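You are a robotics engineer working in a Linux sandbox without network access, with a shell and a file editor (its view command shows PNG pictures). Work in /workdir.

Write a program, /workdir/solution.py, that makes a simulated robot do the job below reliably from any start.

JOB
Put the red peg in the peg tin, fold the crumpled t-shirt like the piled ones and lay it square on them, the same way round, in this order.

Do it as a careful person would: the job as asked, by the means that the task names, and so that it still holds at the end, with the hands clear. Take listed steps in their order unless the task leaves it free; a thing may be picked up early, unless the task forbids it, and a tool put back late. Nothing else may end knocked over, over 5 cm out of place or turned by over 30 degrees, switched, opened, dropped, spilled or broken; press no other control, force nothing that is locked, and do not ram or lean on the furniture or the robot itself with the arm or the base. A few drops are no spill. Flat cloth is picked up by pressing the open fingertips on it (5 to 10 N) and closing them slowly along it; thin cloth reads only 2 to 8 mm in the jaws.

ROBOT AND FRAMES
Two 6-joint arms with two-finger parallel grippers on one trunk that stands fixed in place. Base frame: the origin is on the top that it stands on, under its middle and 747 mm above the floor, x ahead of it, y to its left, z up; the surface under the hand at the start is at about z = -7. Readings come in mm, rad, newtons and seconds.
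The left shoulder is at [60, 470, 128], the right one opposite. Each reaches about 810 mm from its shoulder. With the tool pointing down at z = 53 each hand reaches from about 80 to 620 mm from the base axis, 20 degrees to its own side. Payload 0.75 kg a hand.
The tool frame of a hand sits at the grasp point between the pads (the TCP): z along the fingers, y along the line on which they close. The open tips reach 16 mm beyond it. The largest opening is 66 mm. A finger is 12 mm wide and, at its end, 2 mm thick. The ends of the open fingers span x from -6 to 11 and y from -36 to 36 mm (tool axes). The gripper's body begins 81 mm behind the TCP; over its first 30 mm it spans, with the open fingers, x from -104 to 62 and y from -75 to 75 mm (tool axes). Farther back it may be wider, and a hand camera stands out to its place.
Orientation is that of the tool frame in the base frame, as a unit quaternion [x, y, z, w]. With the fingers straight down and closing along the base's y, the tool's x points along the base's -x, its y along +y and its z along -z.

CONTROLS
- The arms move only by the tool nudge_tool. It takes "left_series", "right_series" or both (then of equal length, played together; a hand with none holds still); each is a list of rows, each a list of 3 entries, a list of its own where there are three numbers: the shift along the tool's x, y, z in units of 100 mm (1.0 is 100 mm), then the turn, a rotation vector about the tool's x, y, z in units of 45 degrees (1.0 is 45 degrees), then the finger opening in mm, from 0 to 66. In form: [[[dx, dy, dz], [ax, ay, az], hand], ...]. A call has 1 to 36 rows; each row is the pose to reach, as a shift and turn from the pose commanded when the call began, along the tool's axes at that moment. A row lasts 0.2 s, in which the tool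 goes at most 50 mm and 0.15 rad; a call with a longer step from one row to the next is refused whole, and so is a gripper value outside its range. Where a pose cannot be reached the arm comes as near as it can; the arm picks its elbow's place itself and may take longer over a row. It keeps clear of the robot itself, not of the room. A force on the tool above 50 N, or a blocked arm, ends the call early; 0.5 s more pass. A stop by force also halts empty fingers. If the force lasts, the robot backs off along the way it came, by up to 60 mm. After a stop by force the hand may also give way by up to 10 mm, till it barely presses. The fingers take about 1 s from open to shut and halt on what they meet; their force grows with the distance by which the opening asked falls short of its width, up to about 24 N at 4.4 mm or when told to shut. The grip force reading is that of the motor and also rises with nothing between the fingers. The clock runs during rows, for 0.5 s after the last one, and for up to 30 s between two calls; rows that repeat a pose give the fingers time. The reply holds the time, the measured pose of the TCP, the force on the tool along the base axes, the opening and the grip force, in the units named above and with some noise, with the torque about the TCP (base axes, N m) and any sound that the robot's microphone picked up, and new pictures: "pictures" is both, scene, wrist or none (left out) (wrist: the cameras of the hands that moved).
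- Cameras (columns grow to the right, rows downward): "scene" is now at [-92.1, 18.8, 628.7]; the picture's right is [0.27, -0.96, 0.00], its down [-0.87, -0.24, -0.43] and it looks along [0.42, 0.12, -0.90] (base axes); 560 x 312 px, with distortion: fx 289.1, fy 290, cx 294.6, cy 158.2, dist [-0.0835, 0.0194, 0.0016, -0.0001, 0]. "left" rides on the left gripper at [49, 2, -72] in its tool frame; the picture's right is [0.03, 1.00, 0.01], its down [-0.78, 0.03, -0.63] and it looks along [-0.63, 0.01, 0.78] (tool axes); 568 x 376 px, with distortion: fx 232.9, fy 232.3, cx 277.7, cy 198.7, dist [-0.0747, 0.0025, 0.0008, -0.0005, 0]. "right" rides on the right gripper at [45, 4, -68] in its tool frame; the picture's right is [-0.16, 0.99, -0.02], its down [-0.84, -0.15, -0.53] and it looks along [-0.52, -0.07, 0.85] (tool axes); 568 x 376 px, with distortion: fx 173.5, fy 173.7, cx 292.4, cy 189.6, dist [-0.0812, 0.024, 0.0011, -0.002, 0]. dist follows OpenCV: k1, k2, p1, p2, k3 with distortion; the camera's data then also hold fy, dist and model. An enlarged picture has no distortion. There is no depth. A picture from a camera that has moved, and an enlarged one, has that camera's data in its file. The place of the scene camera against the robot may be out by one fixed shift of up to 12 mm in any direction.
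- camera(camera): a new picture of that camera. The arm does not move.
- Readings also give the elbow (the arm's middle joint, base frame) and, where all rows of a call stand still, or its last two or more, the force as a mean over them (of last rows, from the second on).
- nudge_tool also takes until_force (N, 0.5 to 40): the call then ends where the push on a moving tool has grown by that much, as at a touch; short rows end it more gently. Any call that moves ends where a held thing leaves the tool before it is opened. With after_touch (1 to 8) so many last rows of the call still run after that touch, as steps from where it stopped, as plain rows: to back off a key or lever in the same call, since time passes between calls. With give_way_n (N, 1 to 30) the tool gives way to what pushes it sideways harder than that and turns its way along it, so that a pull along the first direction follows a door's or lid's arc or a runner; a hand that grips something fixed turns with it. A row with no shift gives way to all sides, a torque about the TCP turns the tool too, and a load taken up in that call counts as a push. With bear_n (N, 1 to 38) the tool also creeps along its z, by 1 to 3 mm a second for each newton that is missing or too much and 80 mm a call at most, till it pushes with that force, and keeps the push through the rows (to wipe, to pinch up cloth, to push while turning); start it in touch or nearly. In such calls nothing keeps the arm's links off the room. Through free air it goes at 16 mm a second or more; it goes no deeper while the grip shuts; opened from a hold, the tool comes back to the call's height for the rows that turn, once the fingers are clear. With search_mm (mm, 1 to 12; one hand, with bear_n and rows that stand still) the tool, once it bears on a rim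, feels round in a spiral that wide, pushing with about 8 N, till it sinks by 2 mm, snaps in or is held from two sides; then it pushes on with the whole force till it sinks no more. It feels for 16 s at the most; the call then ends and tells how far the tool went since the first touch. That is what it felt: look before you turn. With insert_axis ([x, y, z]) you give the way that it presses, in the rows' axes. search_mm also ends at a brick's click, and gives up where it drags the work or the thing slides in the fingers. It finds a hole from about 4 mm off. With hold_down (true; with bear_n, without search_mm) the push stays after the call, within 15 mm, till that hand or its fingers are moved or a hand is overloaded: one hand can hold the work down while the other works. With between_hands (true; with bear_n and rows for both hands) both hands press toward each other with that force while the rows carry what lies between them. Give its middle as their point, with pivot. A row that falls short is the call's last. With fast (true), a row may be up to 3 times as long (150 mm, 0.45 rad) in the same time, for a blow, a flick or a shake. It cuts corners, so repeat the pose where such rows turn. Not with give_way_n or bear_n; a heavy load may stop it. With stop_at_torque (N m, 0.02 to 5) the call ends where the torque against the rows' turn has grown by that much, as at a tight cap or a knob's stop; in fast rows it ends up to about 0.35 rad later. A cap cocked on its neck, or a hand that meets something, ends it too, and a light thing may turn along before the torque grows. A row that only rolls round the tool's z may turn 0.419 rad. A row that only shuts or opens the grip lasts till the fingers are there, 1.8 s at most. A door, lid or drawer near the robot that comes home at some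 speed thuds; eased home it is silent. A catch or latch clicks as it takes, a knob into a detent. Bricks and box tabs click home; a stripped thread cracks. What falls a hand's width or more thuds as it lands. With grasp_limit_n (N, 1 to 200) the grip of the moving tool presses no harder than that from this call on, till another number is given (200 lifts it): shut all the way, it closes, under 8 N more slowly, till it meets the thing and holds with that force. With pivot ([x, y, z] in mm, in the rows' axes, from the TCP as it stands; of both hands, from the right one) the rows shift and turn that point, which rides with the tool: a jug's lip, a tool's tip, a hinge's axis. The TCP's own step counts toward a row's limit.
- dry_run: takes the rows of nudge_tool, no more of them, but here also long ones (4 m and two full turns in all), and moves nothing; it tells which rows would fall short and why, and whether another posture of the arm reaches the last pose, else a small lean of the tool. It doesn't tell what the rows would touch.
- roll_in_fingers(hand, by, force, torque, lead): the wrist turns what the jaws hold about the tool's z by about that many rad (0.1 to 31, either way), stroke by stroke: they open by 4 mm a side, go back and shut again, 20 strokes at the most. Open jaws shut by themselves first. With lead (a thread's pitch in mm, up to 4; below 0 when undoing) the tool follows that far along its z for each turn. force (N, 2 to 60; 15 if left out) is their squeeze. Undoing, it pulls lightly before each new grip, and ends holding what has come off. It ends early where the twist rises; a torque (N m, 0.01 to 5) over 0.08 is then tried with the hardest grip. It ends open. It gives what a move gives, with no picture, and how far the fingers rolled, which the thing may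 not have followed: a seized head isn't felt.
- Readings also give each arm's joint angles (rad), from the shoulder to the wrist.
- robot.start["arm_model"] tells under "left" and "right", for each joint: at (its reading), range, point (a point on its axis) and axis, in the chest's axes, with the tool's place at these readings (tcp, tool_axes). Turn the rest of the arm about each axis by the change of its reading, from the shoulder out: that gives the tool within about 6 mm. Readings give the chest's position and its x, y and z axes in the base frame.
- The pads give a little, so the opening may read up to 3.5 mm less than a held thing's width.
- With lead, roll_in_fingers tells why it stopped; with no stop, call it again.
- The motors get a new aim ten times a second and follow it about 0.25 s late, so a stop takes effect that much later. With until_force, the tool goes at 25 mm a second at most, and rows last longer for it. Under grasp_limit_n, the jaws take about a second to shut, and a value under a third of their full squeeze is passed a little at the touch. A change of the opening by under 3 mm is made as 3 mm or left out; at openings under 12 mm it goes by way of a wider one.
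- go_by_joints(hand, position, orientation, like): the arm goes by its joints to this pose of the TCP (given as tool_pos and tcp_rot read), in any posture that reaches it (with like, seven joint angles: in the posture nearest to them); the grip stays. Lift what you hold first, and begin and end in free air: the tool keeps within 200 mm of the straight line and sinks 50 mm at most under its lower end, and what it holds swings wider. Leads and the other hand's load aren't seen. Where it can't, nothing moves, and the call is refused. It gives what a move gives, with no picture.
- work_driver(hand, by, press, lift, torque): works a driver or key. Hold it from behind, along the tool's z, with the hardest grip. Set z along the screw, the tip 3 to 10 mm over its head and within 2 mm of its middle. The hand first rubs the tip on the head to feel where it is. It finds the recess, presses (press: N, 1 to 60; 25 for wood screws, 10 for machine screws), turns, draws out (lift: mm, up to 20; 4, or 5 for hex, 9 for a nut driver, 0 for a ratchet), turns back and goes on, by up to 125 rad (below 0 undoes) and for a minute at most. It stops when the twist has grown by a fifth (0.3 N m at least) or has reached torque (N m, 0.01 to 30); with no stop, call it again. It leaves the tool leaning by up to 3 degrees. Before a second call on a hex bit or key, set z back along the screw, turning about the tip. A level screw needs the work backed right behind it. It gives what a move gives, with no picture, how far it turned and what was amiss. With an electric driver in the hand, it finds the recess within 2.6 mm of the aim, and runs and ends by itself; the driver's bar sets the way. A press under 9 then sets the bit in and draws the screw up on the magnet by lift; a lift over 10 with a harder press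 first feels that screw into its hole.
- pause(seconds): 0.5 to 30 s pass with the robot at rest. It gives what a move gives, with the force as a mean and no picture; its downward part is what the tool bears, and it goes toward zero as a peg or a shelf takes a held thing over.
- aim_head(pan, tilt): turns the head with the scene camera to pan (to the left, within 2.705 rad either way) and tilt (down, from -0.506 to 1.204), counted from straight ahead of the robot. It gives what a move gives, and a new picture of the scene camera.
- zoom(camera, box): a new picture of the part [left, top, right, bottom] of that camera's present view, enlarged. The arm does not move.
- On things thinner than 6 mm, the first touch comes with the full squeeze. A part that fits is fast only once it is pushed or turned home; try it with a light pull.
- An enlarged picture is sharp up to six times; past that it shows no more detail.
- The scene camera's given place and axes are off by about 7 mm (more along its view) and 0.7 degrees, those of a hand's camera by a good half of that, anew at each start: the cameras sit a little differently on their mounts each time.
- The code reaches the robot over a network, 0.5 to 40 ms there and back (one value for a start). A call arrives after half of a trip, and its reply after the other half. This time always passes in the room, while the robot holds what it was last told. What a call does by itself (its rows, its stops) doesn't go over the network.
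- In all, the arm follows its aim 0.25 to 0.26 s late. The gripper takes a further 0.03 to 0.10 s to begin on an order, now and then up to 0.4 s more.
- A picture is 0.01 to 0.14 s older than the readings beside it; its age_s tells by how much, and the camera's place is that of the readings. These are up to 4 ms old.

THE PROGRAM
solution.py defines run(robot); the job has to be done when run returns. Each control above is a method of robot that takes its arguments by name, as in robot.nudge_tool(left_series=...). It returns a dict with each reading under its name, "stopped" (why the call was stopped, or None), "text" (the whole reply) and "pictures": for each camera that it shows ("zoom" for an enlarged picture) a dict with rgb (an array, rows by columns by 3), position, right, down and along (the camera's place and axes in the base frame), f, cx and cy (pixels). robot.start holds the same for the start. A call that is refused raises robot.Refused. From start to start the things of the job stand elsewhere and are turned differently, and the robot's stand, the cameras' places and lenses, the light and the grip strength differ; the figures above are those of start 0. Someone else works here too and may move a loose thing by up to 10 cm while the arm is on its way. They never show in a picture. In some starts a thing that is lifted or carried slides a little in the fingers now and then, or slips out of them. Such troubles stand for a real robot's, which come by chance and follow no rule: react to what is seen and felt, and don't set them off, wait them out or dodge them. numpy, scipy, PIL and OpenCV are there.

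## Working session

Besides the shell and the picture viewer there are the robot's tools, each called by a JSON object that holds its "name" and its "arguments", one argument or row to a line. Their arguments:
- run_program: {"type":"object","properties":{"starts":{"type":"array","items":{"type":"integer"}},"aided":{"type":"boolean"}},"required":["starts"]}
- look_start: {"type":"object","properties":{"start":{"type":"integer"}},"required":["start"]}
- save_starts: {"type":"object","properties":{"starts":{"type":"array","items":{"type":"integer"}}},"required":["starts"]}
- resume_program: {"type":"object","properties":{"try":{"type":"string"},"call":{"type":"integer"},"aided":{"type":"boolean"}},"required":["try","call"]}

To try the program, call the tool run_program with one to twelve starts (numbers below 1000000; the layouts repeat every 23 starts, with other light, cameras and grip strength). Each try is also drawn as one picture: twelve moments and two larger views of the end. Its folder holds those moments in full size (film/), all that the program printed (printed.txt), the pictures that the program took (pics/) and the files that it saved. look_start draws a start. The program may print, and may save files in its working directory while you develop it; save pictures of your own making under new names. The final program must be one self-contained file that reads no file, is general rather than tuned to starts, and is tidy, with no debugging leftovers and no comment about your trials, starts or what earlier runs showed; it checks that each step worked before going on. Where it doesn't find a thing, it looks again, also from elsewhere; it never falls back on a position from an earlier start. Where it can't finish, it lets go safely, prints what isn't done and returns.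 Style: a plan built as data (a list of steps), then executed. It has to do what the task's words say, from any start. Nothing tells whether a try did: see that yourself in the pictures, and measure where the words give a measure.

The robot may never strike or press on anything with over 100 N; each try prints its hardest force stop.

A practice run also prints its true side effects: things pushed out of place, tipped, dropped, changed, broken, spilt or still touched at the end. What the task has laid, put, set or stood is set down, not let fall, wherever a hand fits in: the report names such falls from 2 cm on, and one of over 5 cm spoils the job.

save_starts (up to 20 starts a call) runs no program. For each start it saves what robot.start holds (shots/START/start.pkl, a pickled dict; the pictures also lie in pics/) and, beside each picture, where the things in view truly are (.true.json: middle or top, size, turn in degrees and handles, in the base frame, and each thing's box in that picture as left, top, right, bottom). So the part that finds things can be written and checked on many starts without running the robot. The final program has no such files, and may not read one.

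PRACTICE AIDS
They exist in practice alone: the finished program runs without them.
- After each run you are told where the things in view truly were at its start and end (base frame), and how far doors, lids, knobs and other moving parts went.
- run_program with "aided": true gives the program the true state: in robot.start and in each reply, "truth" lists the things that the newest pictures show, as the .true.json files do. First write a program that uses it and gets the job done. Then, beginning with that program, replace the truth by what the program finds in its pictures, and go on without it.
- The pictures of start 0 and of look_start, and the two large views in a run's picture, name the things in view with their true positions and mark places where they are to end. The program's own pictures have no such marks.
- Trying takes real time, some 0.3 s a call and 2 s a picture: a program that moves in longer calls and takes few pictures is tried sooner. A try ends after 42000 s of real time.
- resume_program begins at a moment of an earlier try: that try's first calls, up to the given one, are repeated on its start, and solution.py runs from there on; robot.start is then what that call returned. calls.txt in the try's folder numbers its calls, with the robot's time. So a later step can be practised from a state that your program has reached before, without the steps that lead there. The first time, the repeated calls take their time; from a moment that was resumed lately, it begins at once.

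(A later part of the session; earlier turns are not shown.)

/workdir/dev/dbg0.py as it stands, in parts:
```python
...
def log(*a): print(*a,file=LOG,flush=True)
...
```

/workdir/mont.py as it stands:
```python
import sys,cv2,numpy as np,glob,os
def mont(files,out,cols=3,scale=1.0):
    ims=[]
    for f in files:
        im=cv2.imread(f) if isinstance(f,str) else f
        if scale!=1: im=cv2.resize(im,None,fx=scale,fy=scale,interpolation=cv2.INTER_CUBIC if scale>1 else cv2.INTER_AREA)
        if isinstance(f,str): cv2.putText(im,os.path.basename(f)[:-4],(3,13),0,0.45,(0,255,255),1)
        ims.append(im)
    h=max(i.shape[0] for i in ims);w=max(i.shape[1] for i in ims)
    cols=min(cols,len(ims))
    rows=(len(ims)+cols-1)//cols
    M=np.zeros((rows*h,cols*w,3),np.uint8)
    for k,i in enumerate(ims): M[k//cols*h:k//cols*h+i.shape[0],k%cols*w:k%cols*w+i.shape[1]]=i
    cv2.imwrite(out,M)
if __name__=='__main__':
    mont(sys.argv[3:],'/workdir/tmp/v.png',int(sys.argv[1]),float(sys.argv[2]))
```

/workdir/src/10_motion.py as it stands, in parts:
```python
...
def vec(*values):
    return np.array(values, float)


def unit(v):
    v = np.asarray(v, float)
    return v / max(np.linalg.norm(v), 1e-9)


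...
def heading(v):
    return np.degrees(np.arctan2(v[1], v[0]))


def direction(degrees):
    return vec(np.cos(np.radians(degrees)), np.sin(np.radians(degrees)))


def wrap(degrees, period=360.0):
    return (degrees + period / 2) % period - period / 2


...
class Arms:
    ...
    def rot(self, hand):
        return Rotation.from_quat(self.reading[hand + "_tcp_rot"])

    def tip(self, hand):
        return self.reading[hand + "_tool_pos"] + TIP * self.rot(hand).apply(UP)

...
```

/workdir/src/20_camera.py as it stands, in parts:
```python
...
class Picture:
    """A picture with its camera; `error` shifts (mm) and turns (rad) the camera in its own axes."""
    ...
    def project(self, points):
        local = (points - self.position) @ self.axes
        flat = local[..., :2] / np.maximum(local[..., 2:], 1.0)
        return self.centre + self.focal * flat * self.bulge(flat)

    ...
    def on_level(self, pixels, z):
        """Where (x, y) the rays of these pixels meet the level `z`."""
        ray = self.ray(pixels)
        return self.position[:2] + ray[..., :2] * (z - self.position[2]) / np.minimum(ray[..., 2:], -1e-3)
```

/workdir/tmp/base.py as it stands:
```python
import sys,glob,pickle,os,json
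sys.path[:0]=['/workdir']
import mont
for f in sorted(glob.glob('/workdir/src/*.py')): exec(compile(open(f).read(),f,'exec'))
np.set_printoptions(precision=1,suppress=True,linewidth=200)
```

View /workdir/tmp/v.png

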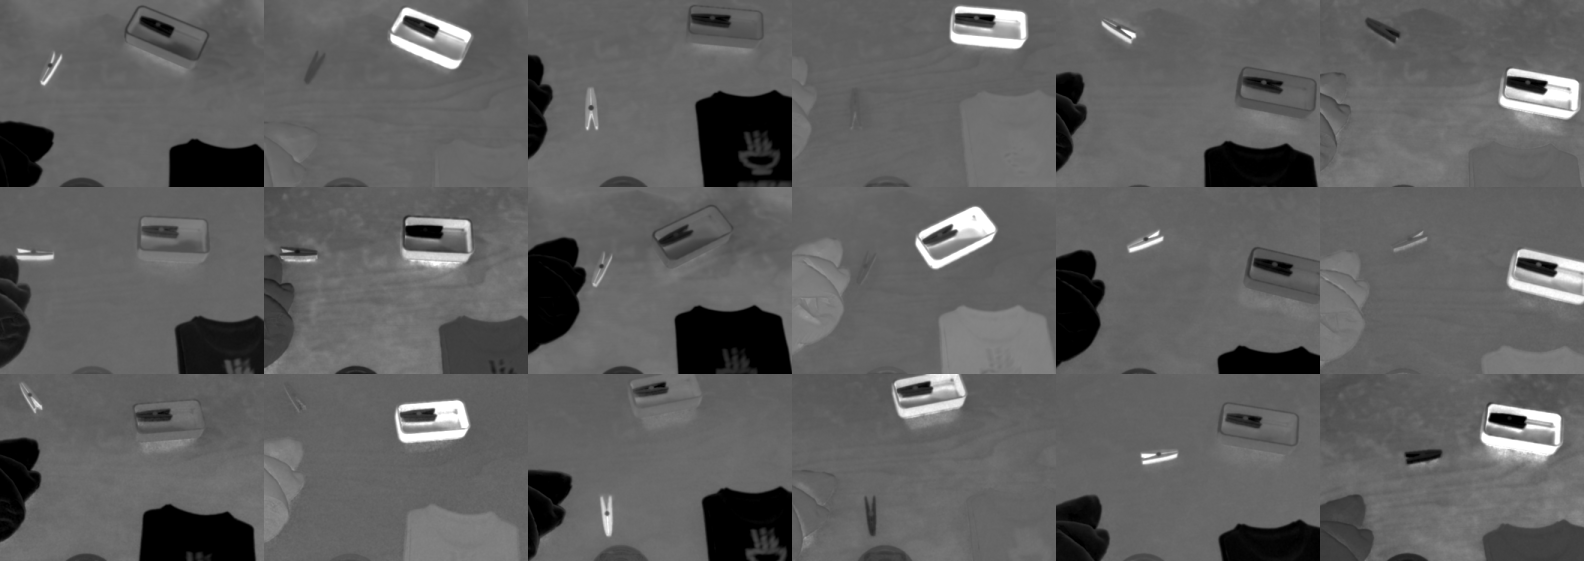

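```bash
cd /workdir; cat >> src/20_camera.py <<'EOF'

def find_fingertips(picture, tip, rot):
    """The pixel where the dark wedge of the shut fingers ends, and how well it fits (0 to 1)."""
    _, across, along = rot.as_matrix().T

    def wedge(length, margin=0):
        half = 1.5 + 0.48 * length
        outline = tip + np.array([1.5 * across, half * across - length * along,
                                  -half * across - length * along, -1.5 * across])
        pixels = picture.project(outline) - picture.project(tip) + 100
        mask = cv2.fillPoly(np.zeros((201, 201), np.uint8), [np.round(pixels * 16).astype(np.int32)], 1, shift=4)
        return cv2.dilate(mask, disc(margin)) > 0

    red = channels(picture)[0]
    dark, light = np.percentile(red, (4, 70))
    finger = np.clip(2 * (light - red) / max(light - dark, 0.1) - 0.5, 0, 1)
    inner, ring = wedge(28), wedge(22, 12) & ~wedge(60)
    _, fit, _, pixel = cv2.minMaxLoc(cv2.filter2D(finger, -1, inner / inner.sum() - ring / ring.sum()))
    return vec(*pixel), fit


def channels(picture):
    """Logarithms of red, green and blue, whose differences do not change with the light."""
    return cv2.split(np.log(cv2.GaussianBlur(picture.rgb.astype(np.float32), (0, 0), 0.8) + 8))


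def disc(radius):
    return cv2.getStructuringElement(cv2.MORPH_ELLIPSE, (2 * radius + 1,) * 2)


def patches(mask):
    """Outer outlines (column, row) of the patches of a mask, largest first."""
    found = cv2.findContours(mask.astype(np.uint8), cv2.RETR_EXTERNAL, cv2.CHAIN_APPROX_NONE)[0]
    return [c[:, 0] for c in sorted(found, key=cv2.contourArea, reverse=True)]


def filled(shape, outlines):
    return cv2.fillPoly(np.zeros(shape, np.uint8), outlines, 1)


def area(outline):
    return cv2.contourArea(outline.astype(np.float32))


def depth_in(outline, point):
    """How far a point lies inside an outline; below 0 outside."""
    return cv2.pointPolygonTest(outline.astype(np.float32), (float(point[0]), float(point[1])), True)


class Box(namedtuple("Box", "centre yaw length width")):
    """A rectangle on the table; its own axes run along `yaw` and to the left of it."""

    @classmethod
    def around(cls, outline):
        centre, (a, b), angle = cv2.minAreaRect(outline.astype(np.float32))
        return cls(vec(*centre), wrap(angle if a >= b else angle + 90, 180), max(a, b), min(a, b))

    @property
    def axes(self):
        return np.array([direction(self.yaw), direction(self.yaw + 90)])

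    def point(self, along, across):
        return self.centre + vec(along, across) @ self.axes

    def local(self, points):
        return (points - self.centre) @ self.axes.T

EOF
cat > src/30_things.py <<'EOF'

# ---------------------------------------------------------------- things on the table

GRID = 1.5  # mm to a cell of the view from above
TIN_HEIGHT, PILE_HEIGHT, BASKET_HEIGHT, PEG_HEIGHT = 34.0, 41.0, 74.0, 16.0


class View:
    """A region ((x, y) low and high) of the table as one picture shows it."""

    def __init__(self, picture, region, table):
        self.picture, self.table, self.low = picture, table, vec(*region[0])
        self.xy = np.dstack(np.meshgrid(*(np.arange(a, b, GRID) for a, b in zip(*region)), indexing="ij"))
        self.red, self.green, self.blue = channels(picture)
        rows, columns = self.red.shape
        seen = picture.on_level(np.dstack(np.meshgrid(np.arange(columns), np.arange(rows))), table)
        self.within = ((seen > region[0]) & (seen < region[1])).all(-1)

    def above(self, image, height):
        """An image of the picture's size, seen from above as if it all lay at this height."""
        points = np.dstack([self.xy, np.full(self.xy.shape[:2], self.table + height)])
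        return cv2.remap(image.astype(np.float32), self.picture.project(points).astype(np.float32),
                         None, cv2.INTER_LINEAR)

    def footprints(self, mask, *heights):
        """Outlines (x, y) of the masked things, whose sides are upright between these heights."""
        cells = np.all([self.above(mask, height) > 0.5 for height in heights], axis=0)
        return [self.low + GRID * patch[:, ::-1] for patch in patches(cells)]

    def standing_out(self, tint, least):
        """Pixels that have clearly more of this tint than the table."""
        excess = (tint - np.median(tint[self.within])) * self.within
        mask = excess > max(least, 0.4 * cv2.blur(excess, (4, 4)).max())
        return cv2.morphologyEx(mask.astype(np.uint8), cv2.MORPH_CLOSE, disc(3))

    def cloth(self):
        """Pixels of the green shirts, with their prints."""
        tint = self.green - self.red
        sure = tint[self.within & (tint > 0.22)]
        limit = max(np.median(sure) - 0.25, 0.08) if sure.size else np.inf
        mask = (tint > limit) & (self.green - self.blue > 0.04)
        return filled(mask.shape, patches(cv2.morphologyEx(mask.astype(np.uint8), cv2.MORPH_OPEN, disc(1))))


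def hulls(mask):
    return filled(mask.shape, [cv2.convexHull(patch) for patch in patches(mask)[:1]])


def find_peg(view):
    for outline in view.footprints(view.standing_out(view.red - view.green, 0.15), 0.6 * PEG_HEIGHT):
        box = Box.around(outline)
        if 50 < box.length < 100 and 8 < box.width < 38:
            return box
    return None


def find_tin(view):
    for outline in view.footprints(hulls(view.standing_out(view.green - view.blue, 0.3)), 5, TIN_HEIGHT - 3):
        box = Box.around(outline)
        if 105 < box.length < 180 and 50 < box.width < 105:
            return box
    return None


def find_basket(view):
    outlines = view.footprints(hulls(view.standing_out(view.blue, 0.45) & (view.green - view.red < 0.15)), BASKET_HEIGHT)
    return outlines[0] if outlines else None


def find_pile(view):
    for outline in view.footprints(view.cloth(), 8, PILE_HEIGHT - 6):
        box = Box.around(outline)
        if 190 < box.length < 290 and 150 < box.width < 240 and area(outline) > 0.85 * box.length * box.width:
            return box
    return None


def tips_of(outline, reach=45.0):
    """Corners that stick out of an outline, as (point, outward direction, angle in degrees)."""
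    way = np.r_[0, np.cumsum(np.linalg.norm(np.diff(outline, axis=0), axis=1))]
    line = np.column_stack([np.interp(np.arange(0, way[-1], 2.0), way, c) for c in outline.T])
    span = int(reach / 2)
    before, after = np.roll(line, span, axis=0) - line, np.roll(line, -span, axis=0) - line
    angle = np.abs(wrap(heading(before.T) - heading(after.T)))
    tips = []
    for i in np.argsort(angle):
        inward = unit(before[i] + after[i])
        if (angle[i] < 130 and depth_in(outline, line[i] + 10 * inward) > 0
                and all(np.linalg.norm(line[i] - tip.point) > 0.8 * reach for tip in tips)):
            tips.append(Tip(line[i], -inward, angle[i]))
    return tips


Tip = namedtuple("Tip", "point outward angle")

EOF
cat > tmp/v3.py <<'EOF'
exec(open('tmp/base.py').read())
import time
ALL=pickle.load(open('tmp/sight.pkl','rb'))
ims=[]
for s,D in ALL.items():
    shots,views,tr,W=pickle.load(open(f'runs/036_start{s}/log.pkl','rb'))
    T={}
    for t in tr:
        if 'centre' in t and (t['name'] not in T or t['centre'][2]>T[t['name']]['centre'][2]): T[t['name']]=t
    tz=T['red peg']['centre'][2]-8
    def res(x):
        out=[Picture(pic,x[:6]).on_level(uv,P[2])-P[:2]-(x[6:8] if h=='left' else x[8:10]) for h,tag,P,R,pic,uv,sc in D if tag=='high']
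        return np.r_[np.ravel(out)/2,x[:3]/10,x[3:6]/.012,x[6:]/[4,2,4,2]]
    x=least_squares(res,np.zeros(10),loss='soft_l1').x
    t0=time.time()
    V=lambda i,reg: View(Picture(views[i],x[:6]),reg,tz)
    def d(b,n,o=0): return b and (np.round(b.centre-T[n]['centre'][:2]),round(wrap(b.yaw-T[n]['yaw']+o,180)),np.round(vec(b.length,b.width)-sorted(T[n]['size'][:2])[::-1]))
    v=V(0,((-150,-370),(590,370)))
    print(s,'peg',*d(find_peg(V(1,((50,-350),(450,200)))),'red peg') or '-','tin',*d(find_tin(V(1,((50,-350),(450,200)))),'peg tin') or '-','pile',*d(find_pile(V(3,((-150,-380),(250,-60)))),'folded green t-shirt',90) or '-','coarse',[f(v) is not None for f in (find_peg,find_tin,find_pile)],round(time.time()-t0,1))
    h=V(2,((-80,0),(380,380)));o=h.footprints(h.cloth(),8)[0];c=o.mean(0);oc=np.array(T['green t-shirt']['own_corners'])[:,:2]
    print('     ',[(int(np.linalg.norm(t.point-oc[3])),int(t.angle),int(np.linalg.norm(t.point-c))) for t in tips_of(o)])
    v=V(0,((-150,-370),(650,750)));im=v.above(v.picture.rgb[:,:,::-1],74).astype('uint8');b=find_basket(V(0,((200,150),(590,650))))
    if b is not None: cv2.polylines(im,[((b-v.low)/GRID)[:,::-1].astype('int32')],True,(0,0,255),2)
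    ims.append(im[::-1,::-1][:400,:500])
mont.mont(ims,'tmp/v.png',6,0.45)
EOF
python3 tmp/v3.py
```

```text
1 peg [ 0. -1.] 4 [3. 1.] tin - pile [-1.  1.] 0 [-9. -5.] coarse [True, False, True] 0.3
      [(235, 90, 131), (36, 92, 141), (212, 107, 116), (60, 114, 110)]
2 peg - tin [ 3. -1.] 0 [-3.  2.] pile [ 2. -1.] 0 [-16.  -8.] coarse [True, True, True] 0.2
      [(230, 75, 135), (207, 100, 124), (45, 101, 141), (58, 117, 109)]
3 peg [ 1. -1.] -1 [1. 5.] tin [ 3. -3.] 0 [-1.  5.] pile [0. 0.] 0 [-9. -6.] coarse [True, True, True] 0.2
      [(231, 76, 136), (22, 92, 89), (55, 97, 108), (44, 99, 138), (208, 103, 123), (187, 129, 118)]
4 peg [-6. -2.] -9 [1. 5.] tin [-8. -4.] 0 [-5. 16.] pile [-3. -5.] 0 [-10.  -5.] coarse [True, False, True] 0.2
      [(233, 73, 138), (59, 98, 112), (43, 100, 140), (210, 106, 124)]
9 peg [ 0. -4.] -2 [ 2. -5.] tin [ 6. -3.] 0 [-0.  1.] pile [ 1. -1.] 0 [-13.  -8.] coarse [True, True, True] 0.2
      [(229, 71, 134), (45, 98, 140), (207, 102, 123), (58, 113, 110), (177, 129, 111)]
13 peg [-0. -5.] 8 [2. 4.] tin [8. 1.] 1 [-7.  6.] pile [ 4. -0.] 0 [-10.  -7.] coarse [True, True, True] 0.2
      [(227, 72, 136), (44, 97, 138), (57, 100, 108), (205, 102, 121)]
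16 peg [ 1. -4.] -1 [-0.  2.] tin [ 1. -4.] -1 [-1.  2.] pile [-2. -1.] -1 [-11.  -6.] coarse [True, True, True] 0.2
      [(234, 77, 136), (209, 100, 122), (46, 100, 143), (60, 111, 112)]
17 peg - tin [4. 1.] 0 [0. 4.] pile [ 1. -1.] 0 [-10.  -2.] coarse [True, True, True] 0.2
      [(234, 90, 131), (37, 100, 141), (213, 102, 119), (64, 109, 111)]
18 peg [ 4. -0.] -1 [3. 2.] tin [ 5. -0.] -2 [0. 6.] pile [3. 0.] 0 [-12.  -7.] coarse [True, True, True] 0.2
      [(229, 85, 129), (42, 95, 141), (206, 104, 121), (59, 108, 112), (167, 124, 101), (128, 128, 105)]
19 peg [-2.  4.] -9 [-2.  2.] tin [1. 3.] 0 [-3. 13.] pile [3. 3.] 0 [-9. -6.] coarse [True, True, True] 0.2
      [(232, 79, 135), (41, 92, 139), (60, 113, 106), (204, 115, 114)]
21 peg [ 3. -2.] 0 [4. 1.] tin [ 3. -1.] 0 [-1.  5.] pile [ 1. -1.] 0 [-9. -7.] coarse [True, True, True] 0.2
      [(232, 68, 138), (46, 97, 141), (209, 101, 123), (58, 120, 108)]
```

View /workdir/tmp/v.png

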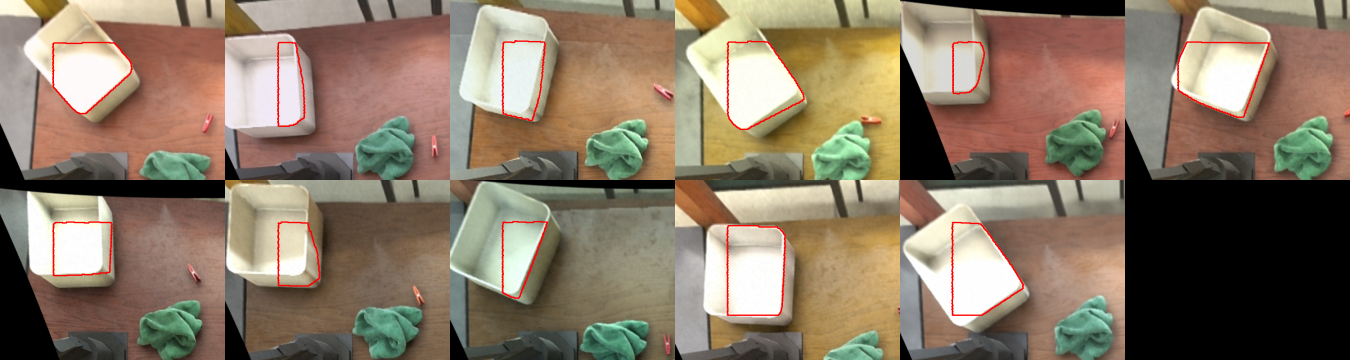

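```bash
cd /workdir; python3 - <<'EOF'
import re
p='src/30_things.py';s=open(p).read()
s=s.replace('''    def standing_out(self, tint, least):
        """Pixels that have clearly more of this tint than the table."""
        excess = (tint - np.median(tint[self.within])) * self.within
        mask = excess > max(least, 0.4 * cv2.blur(excess, (4, 4)).max())
        return cv2.morphologyEx(mask.astype(np.uint8), cv2.MORPH_CLOSE, disc(3))
''','''    def standing_out(self, tint, least, most):
        """Convex patches that have clearly more of this tint than the table."""
        excess = (tint - np.median(tint[self.within])) * self.within
        mask = excess > np.clip(0.35 * cv2.blur(excess, (4, 4)).max(), least, most)
        gap = disc(int(np.ceil(self.picture.focal[0] / 140)))
        mask = cv2.morphologyEx(mask.astype(np.uint8), cv2.MORPH_CLOSE, gap)
        return filled(mask.shape, [cv2.convexHull(patch) for patch in patches(mask)])
''')
a=s.index('def hulls');b=s.index('def find_pile')
s=s[:a]+'''def find_peg(view):
    for outline in view.footprints(view.standing_out(view.red - view.green, 0.14, 0.4), 0.6 * PEG_HEIGHT):
        box = Box.around(outline)
        if 45 < box.length < 100 and 8 < box.width < 38:
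            spread = cv2.moments(outline.astype(np.float32))
            return box._replace(yaw=heading(vec(spread["mu20"] - spread["mu02"], 2 * spread["mu11"])) / 2)
    return None


def find_tin(view):
    for outline in view.footprints(view.standing_out(view.green - view.blue, 0.35, 0.6), 5, TIN_HEIGHT - 3):
        box = Box.around(outline)
        if 105 < box.length < 180 and 50 < box.width < 105:
            return box
    return None


def find_basket(view):
    outlines = view.footprints(view.standing_out(view.blue - view.cloth(), 0.4, 0.5), BASKET_HEIGHT)
    return outlines[0] if outlines else None


'''+s[b:]
open(p,'w').write(s)
EOF
python3 tmp/v3.py | grep peg; cat > tmp/v4.py <<'EOF'
exec(open('tmp/base.py').read())
for s in sorted(map(int,os.listdir('shots'))):
    p=pickle.load(open(f'shots/{s}/start.pkl','rb'))['pictures']['scene'];P=Picture(p)
    T={t['name']:t for t in json.load(open(f'shots/{s}/pics/000_scene.true.json'))['things'] if 'centre' in t}
    v=View(P,((20,-380),(520,260)),-4);o=[]
    for n,f in (('red peg',find_peg),('peg tin',find_tin)):
        b=f(v)
        if n in T and (b is None or np.linalg.norm(b.centre-T[n]['centre'][:2])>35 or abs(wrap(b.yaw-T[n]['yaw'],180))>7): o.append((n,b,T[n]['centre'],T[n]['yaw'],T[n].get('box')))
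    if o: print(s,o)
EOF
python3 tmp/v4.py; head -12 runs/036_start1/calls.txt | cut -c1-150
```

```text
1 peg [1. 0.] 1 [6. 2.] tin [2. 1.] 0 [-3.  3.] pile [-1.  1.] 0 [-9. -5.] coarse [True, True, True] 0.3
2 peg [ 4. -4.] 1 [6. 2.] tin [ 3. -1.] 0 [-1.  3.] pile [ 2. -1.] 0 [-16.  -8.] coarse [True, True, True] 0.3
3 peg [-2.  1.] 1 [2. 7.] tin [ 3. -2.] 0 [-0.  5.] pile [0. 0.] 0 [-9. -6.] coarse [True, True, True] 0.2
4 peg [-5. -2.] -3 [1. 7.] tin [-9. -4.] 0 [-4. 19.] pile [-3. -5.] 0 [-10.  -5.] coarse [True, False, True] 0.2
9 peg [ 1. -3.] 0 [3. 0.] tin [ 5. -3.] 1 [1. 3.] pile [ 1. -1.] 0 [-13.  -8.] coarse [True, True, True] 0.2
13 peg [ 1. -4.] 2 [3. 5.] tin [8. 1.] 1 [-6.  6.] pile [ 4. -0.] 0 [-10.  -7.] coarse [True, True, True] 0.2
16 peg [ 2. -2.] 1 [6. 3.] tin [ 1. -4.] -1 [0. 3.] pile [-2. -1.] -1 [-11.  -6.] coarse [True, True, True] 0.2
17 peg [-1.  3.] 0 [7. 1.] tin [4. 2.] 0 [4. 7.] pile [ 1. -1.] 0 [-10.  -2.] coarse [True, True, True] 0.2
18 peg [ 5. -0.] 0 [5. 2.] tin [7. 0.] -1 [ 0. 12.] pile [3. 0.] 0 [-12.  -7.] coarse [True, True, True] 0.2
19 peg [0. 3.] -2 [1. 6.] tin [-3.  4.] 1 [-1. 22.] pile [3. 3.] 0 [-9. -6.] coarse [True, True, True] 0.3
21 peg [ 3. -2.] 0 [5. 3.] tin [ 3. -1.] 0 [2. 5.] pile [ 1. -1.] 0 [-9. -7.] coarse [True, True, True] 0.2
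1 [('peg tin', None, [337.0, -160.0, 14.0], -117.0, [343, 107, 400, 155])]
4 [('red peg', Box(centre=array([281.5, 105.6]), yaw=np.float64(78.6358091570486), length=75.40020751953125, width=30.85774040222168), [286.0, 109.0, 3.0], 86.0, [240, 117, 263, 124]), ('peg tin', None, [311.0, -159.0, 13.0], -94.0, [312, 99, 355, 127])]
11 [('red peg', Box(centre=array([  38.8, -335.8]), yaw=np.float64(-76.88687193174835), length=52.5, width=37.5), [401.0, 53.0, 4.0], -153.0, [288, 94, 299, 111])]
15 [('peg tin', None, [349.0, -167.0, 16.0], -108.0, [363, 95, 425, 145])]
47 [('peg tin', None, [337.0, -160.0, 14.0], -117.0, [374, 132, 430, 182])]
1 2.9 s nudge_tool
2 4.1 s aim_head
3 4.1 s zoom
4 4.1 s zoom
5 4.1 s zoom
6 4.1 s zoom
7 4.2 s zoom
8 6.9 s nudge_tool
9 6.9 s zoom
10 7.8 s nudge_tool
11 10.3 s nudge_tool
12 10.3 s zoom
```

```bash
cd /workdir; python3 - <<'EOF'
p='src/30_things.py';s=open(p).read()
a=s.index('    def standing_out');b=s.index('    def cloth')
s=s[:a]+'''    def standing_out(self, tint, by):
        """Convex patches that have this much more of a tint than the table."""
        mask = self.within & (tint > np.median(tint[self.within]) + by)
        gap = disc(int(np.ceil(self.picture.focal[0] / 160)))
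        mask = cv2.morphologyEx(mask.astype(np.uint8), cv2.MORPH_CLOSE, gap)
        return filled(mask.shape, [cv2.convexHull(patch) for patch in patches(mask)])

    def box_like(self, tint, size, *heights):
        """The patch of a tint that comes nearest to this length and width, or None."""
        def misfit(outline):
            return np.linalg.norm(vec(*Box.around(outline)[2:]) - size)

        found = [outline for by in (1.2, 0.9, 0.7, 0.55, 0.42, 0.3, 0.22, 0.15)
                 for outline in self.footprints(self.standing_out(tint, by), *heights)[:3]]
        found = [outline for outline in found if misfit(outline) < 0.22 * size[0]]
        if not found:
            return None
        best = min((o for o in found if depth_in(o, found[0].mean(0)) > 0), key=misfit)
        spread = cv2.moments(best.astype(np.float32))
        return Box.around(best)._replace(yaw=heading(vec(spread["mu20"] - spread["mu02"], 2 * spread["mu11"])) / 2)

'''+s[b:]
a=s.index('def find_peg');b=s.index('def find_pile')
s=s[:a]+'''def find_peg(view):
    return view.box_like(view.red - view.green, (76, 22), 0.6 * PEG_HEIGHT)


def find_other_peg(view):
    return view.box_like(view.blue - view.green - 2 * view.cloth(), (76, 22), PEG_HEIGHT)


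def find_tin(view):
    return view.box_like(view.green - view.blue, (141, 76), 5, TIN_HEIGHT - 3)


def find_basket(view):
    outlines = view.footprints(view.standing_out(view.blue - view.cloth(), 0.45), BASKET_HEIGHT)
    return outlines[0] if outlines else None


'''+s[b:]
open(p,'w').write(s)
EOF
python3 tmp/v3.py | grep peg; sed -i "s/('peg tin',find_tin))/('peg tin',find_tin),('blue peg',find_other_peg))/" tmp/v4.py; python3 tmp/v4.py | cut -c1-250
```

```text
1 peg [1. 0.] 1 [7. 3.] tin [2. 1.] -1 [-4.  3.] pile [-1.  1.] 0 [-9. -5.] coarse [True, True, True] 0.7
2 peg [ 3. -1.] 0 [7. 2.] tin [ 3. -1.] 0 [-1.  4.] pile [ 2. -1.] 0 [-16.  -8.] coarse [True, True, True] 0.7
3 peg [-2.  0.] 3 [-0.  3.] tin [ 3. -2.] 2 [-0.  5.] pile [0. 0.] 0 [-9. -6.] coarse [True, True, True] 0.6
4 peg [-5. -2.] -4 [0. 4.] tin [-8. -4.] 2 [-4. 18.] pile [-3. -5.] 0 [-10.  -5.] coarse [True, True, True] 0.6
9 peg [ 2. -2.] 0 [6. 2.] tin [ 6. -3.] 2 [-3. -3.] pile [ 1. -1.] 0 [-13.  -8.] coarse [True, True, True] 0.6
13 peg [-0. -6.] 4 [2. 3.] tin [8. 1.] -3 [-7.  6.] pile [ 4. -0.] 0 [-10.  -7.] coarse [True, True, True] 0.6
16 peg [ 1. -2.] 1 [4. 3.] tin [ 0. -4.] -1 [4. 8.] pile [-2. -1.] -1 [-11.  -6.] coarse [True, True, True] 0.6
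17 peg [-0.  3.] 0 [9. 3.] tin [5. 2.] 1 [-0.  3.] pile [ 1. -1.] 0 [-10.  -2.] coarse [True, True, True] 0.6
18 peg [ 5. -0.] -1 [3. 2.] tin [ 5. -1.] -5 [-4.  3.] pile [3. 0.] 0 [-12.  -7.] coarse [True, True, True] 0.7
19 peg [0. 3.] 0 [1. 7.] tin [2. 3.] 2 [-3.  9.] pile [3. 3.] 0 [-9. -6.] coarse [True, True, True] 0.6
21 peg [ 3. -2.] 0 [5. 3.] tin [ 3. -1.] 0 [-3.  3.] pile [ 1. -1.] 0 [-9. -7.] coarse [True, True, True] 0.6
4 [('peg tin', None, [311.0, -159.0, 13.0], -94.0, [312, 99, 355, 127]), ('blue peg', Box(centre=array([34.2, -3.5]), yaw=np.float64(85.58501949620764), length=69.0, width=28.5), [332.0, -136.0, 8.0], -94.0, [314, 105, 336, 113])]
6 [('blue peg', Box(centre=array([31.2,  0.2]), yaw=np.float64(-89.48155660469224), length=85.5, width=22.5), [235.0, -159.0, 9.0], -62.0, [336, 127, 360, 141])]
10 [('blue peg', Box(centre=array([37.2,  3.2]), yaw=np.float64(88.51832235270355), length=73.5, width=34.5), [371.0, -212.0, 10.0], -70.0, [327, 85, 346, 97])]
11 [('red peg', None, [401.0, 53.0, 4.0], -153.0, [288, 94, 299, 111]), ('blue peg', Box(centre=array([ 34.2, -13.2]), yaw=np.float64(84.32313727977626), length=64.5, width=28.5), [325.0, -184.0, 8.0], -103.0, [352, 118, 372, 127])]
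14 [('peg tin', Box(centre=array([ 338.3, -211.8]), yaw=np.float64(-87.21399613476699), length=135.6988067626953, width=80.02237701416016), [333.0, -197.0, 14.0], -96.0, [327, 118, 373, 144])]
16 [('blue peg', Box(centre=array([32.8, -5. ]), yaw=np.float64(-89.40214449064517), length=72.0, width=25.5), [338.0, -128.0, 11.0], -83.0, [388, 161, 418, 177])]
21 [('peg tin', Box(centre=array([ 320. , -199.2]), yaw=np.float64(-78.66836677114705), length=139.5, width=72.0), [322.0, -197.0, 12.0], -95.0, [360, 131, 416, 171])]
25 [('red peg', Box(centre=array([ 297.2, -184.3]), yaw=np.float64(83.55688836144225), length=86.7866439819336, width=27.25625228881836), [186.0, 58.0, 6.0], -177.0, [306, 134, 319, 160])]
47 [('blue peg', Box(centre=array([ 32.8, -12.5]), yaw=np.float64(86.377884121239), length=66.0, width=25.5), [366.0, -145.0, 9.0], -117.0, [387, 139, 409, 158])]
100 [('blue peg', Box(centre=array([ 35. , -26.8]), yaw=np.float64(-89.31439667985315), length=79.5, width=30.0), [326.0, -192.0, 5.0], -92.0, [366, 127, 390, 136])]
101 [('blue peg', Box(centre=array([35., 10.]), yaw=np.float64(88.31680437274454), length=72.0, width=30.0), [322.0, -102.0, 10.0], -61.0, [327, 153, 353, 165])]
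102 [('blue peg', Box(centre=array([32., -2.]), yaw=np.float64(-89.64496453905915), length=81.0, width=24.0), [371.0, -212.0, 10.0], -70.0, [375, 135, 396, 141])]
```

```bash
cd /workdir; python3 - <<'EOF'
p='src/30_things.py';s=open(p).read()
s=s.replace('''        if not found:
            return None
        best = min((o for o in found if depth_in(o, found[0].mean(0)) > 0), key=misfit)
        spread = cv2.moments(best.astype(np.float32))
        return Box.around(best)._replace(yaw=heading(vec(spread["mu20"] - spread["mu02"], 2 * spread["mu11"])) / 2)
''','''        return min((o for o in found if depth_in(o, found[0].mean(0)) > 0), key=misfit, default=None)
''').replace('def box_like','def patch_like').replace('The patch of a tint that comes nearest to this length and width, or None.','Outline of the most tinted patch of about this length and width, or None.')
a=s.index('def find_peg');b=s.index('def find_basket')
s=s[:a]+'''def find_peg(view):
    outline = view.patch_like(view.red - 1.4 * view.green + 0.4 * view.blue, (76, 22), 0.6 * PEG_HEIGHT)
    if outline is None:
        return None
    spread = cv2.moments(outline.astype(np.float32))
    return Box.around(outline)._replace(yaw=heading(vec(spread["mu20"] - spread["mu02"], 2 * spread["mu11"])) / 2)


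def find_tin(view):
    outline = view.patch_like(1.6 * view.green - view.blue, (141, 76), 5, TIN_HEIGHT - 3)
    return None if outline is None else Box.around(outline)


def free_place_in(view, tin):
    """A place in the tin, away from the blue pegs that lie there already."""
    local = tin.local(view.xy)
    inside = (np.abs(local) < vec(tin.length, tin.width) / 2).all(-1)
    taken = inside & (view.above(view.blue - view.red, PEG_HEIGHT) > 0.1)
    return tin.point(*(-np.clip(local[taken].mean(0), (-14, -6), (14, 6)))) if taken.any() else tin.centre


'''+s[b:]
open(p,'w').write(s)
EOF
python3 tmp/v3.py | grep peg| cut -c1-70; sed -i "s/,('blue peg',find_other_peg)//" tmp/v4.py; python3 tmp/v4.py | cut -c1-250
```

```text
1 peg [2. 1.] 1 [7. 4.] tin [4. 1.] 0 [-3.  2.] pile [-1.  1.] 0 [-9. 
2 peg [ 3. -1.] 1 [7. 2.] tin [ 5. -2.] 0 [3. 5.] pile [ 2. -1.] 0 [-1
3 peg [-2. -0.] 3 [-3.  3.] tin [ 5. -3.] 0 [4. 5.] pile [0. 0.] 0 [-9
4 peg [-1. -3.] -3 [1. 7.] tin [ 1. -4.] 0 [-2. -1.] pile [-3. -5.] 0 
9 peg [ 2. -2.] 0 [4. 1.] tin [ 7. -2.] 0 [-3. -4.] pile [ 1. -1.] 0 [
13 peg [-0. -6.] 4 [2. 3.] tin [10.  1.] 1 [-8.  3.] pile [ 4. -0.] 0 
16 peg [ 2. -2.] 1 [6. 3.] tin [ 3. -4.] -2 [5. 6.] pile [-2. -1.] -1 
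17 peg [-1.  4.] 0 [9. 3.] tin [6. 2.] 0 [1. 3.] pile [ 1. -1.] 0 [-10
18 peg [ 5. -0.] 0 [4. 2.] tin [ 7. -1.] -1 [1. 0.] pile [3. 0.] 0 [-1
19 peg [1. 3.] 0 [1. 6.] tin [7. 2.] 0 [-2.  1.] pile [3. 3.] 0 [-9. -
21 peg [ 4. -2.] 0 [3. 1.] tin [ 5. -1.] 1 [-1. -1.] pile [ 1. -1.] 0 
```

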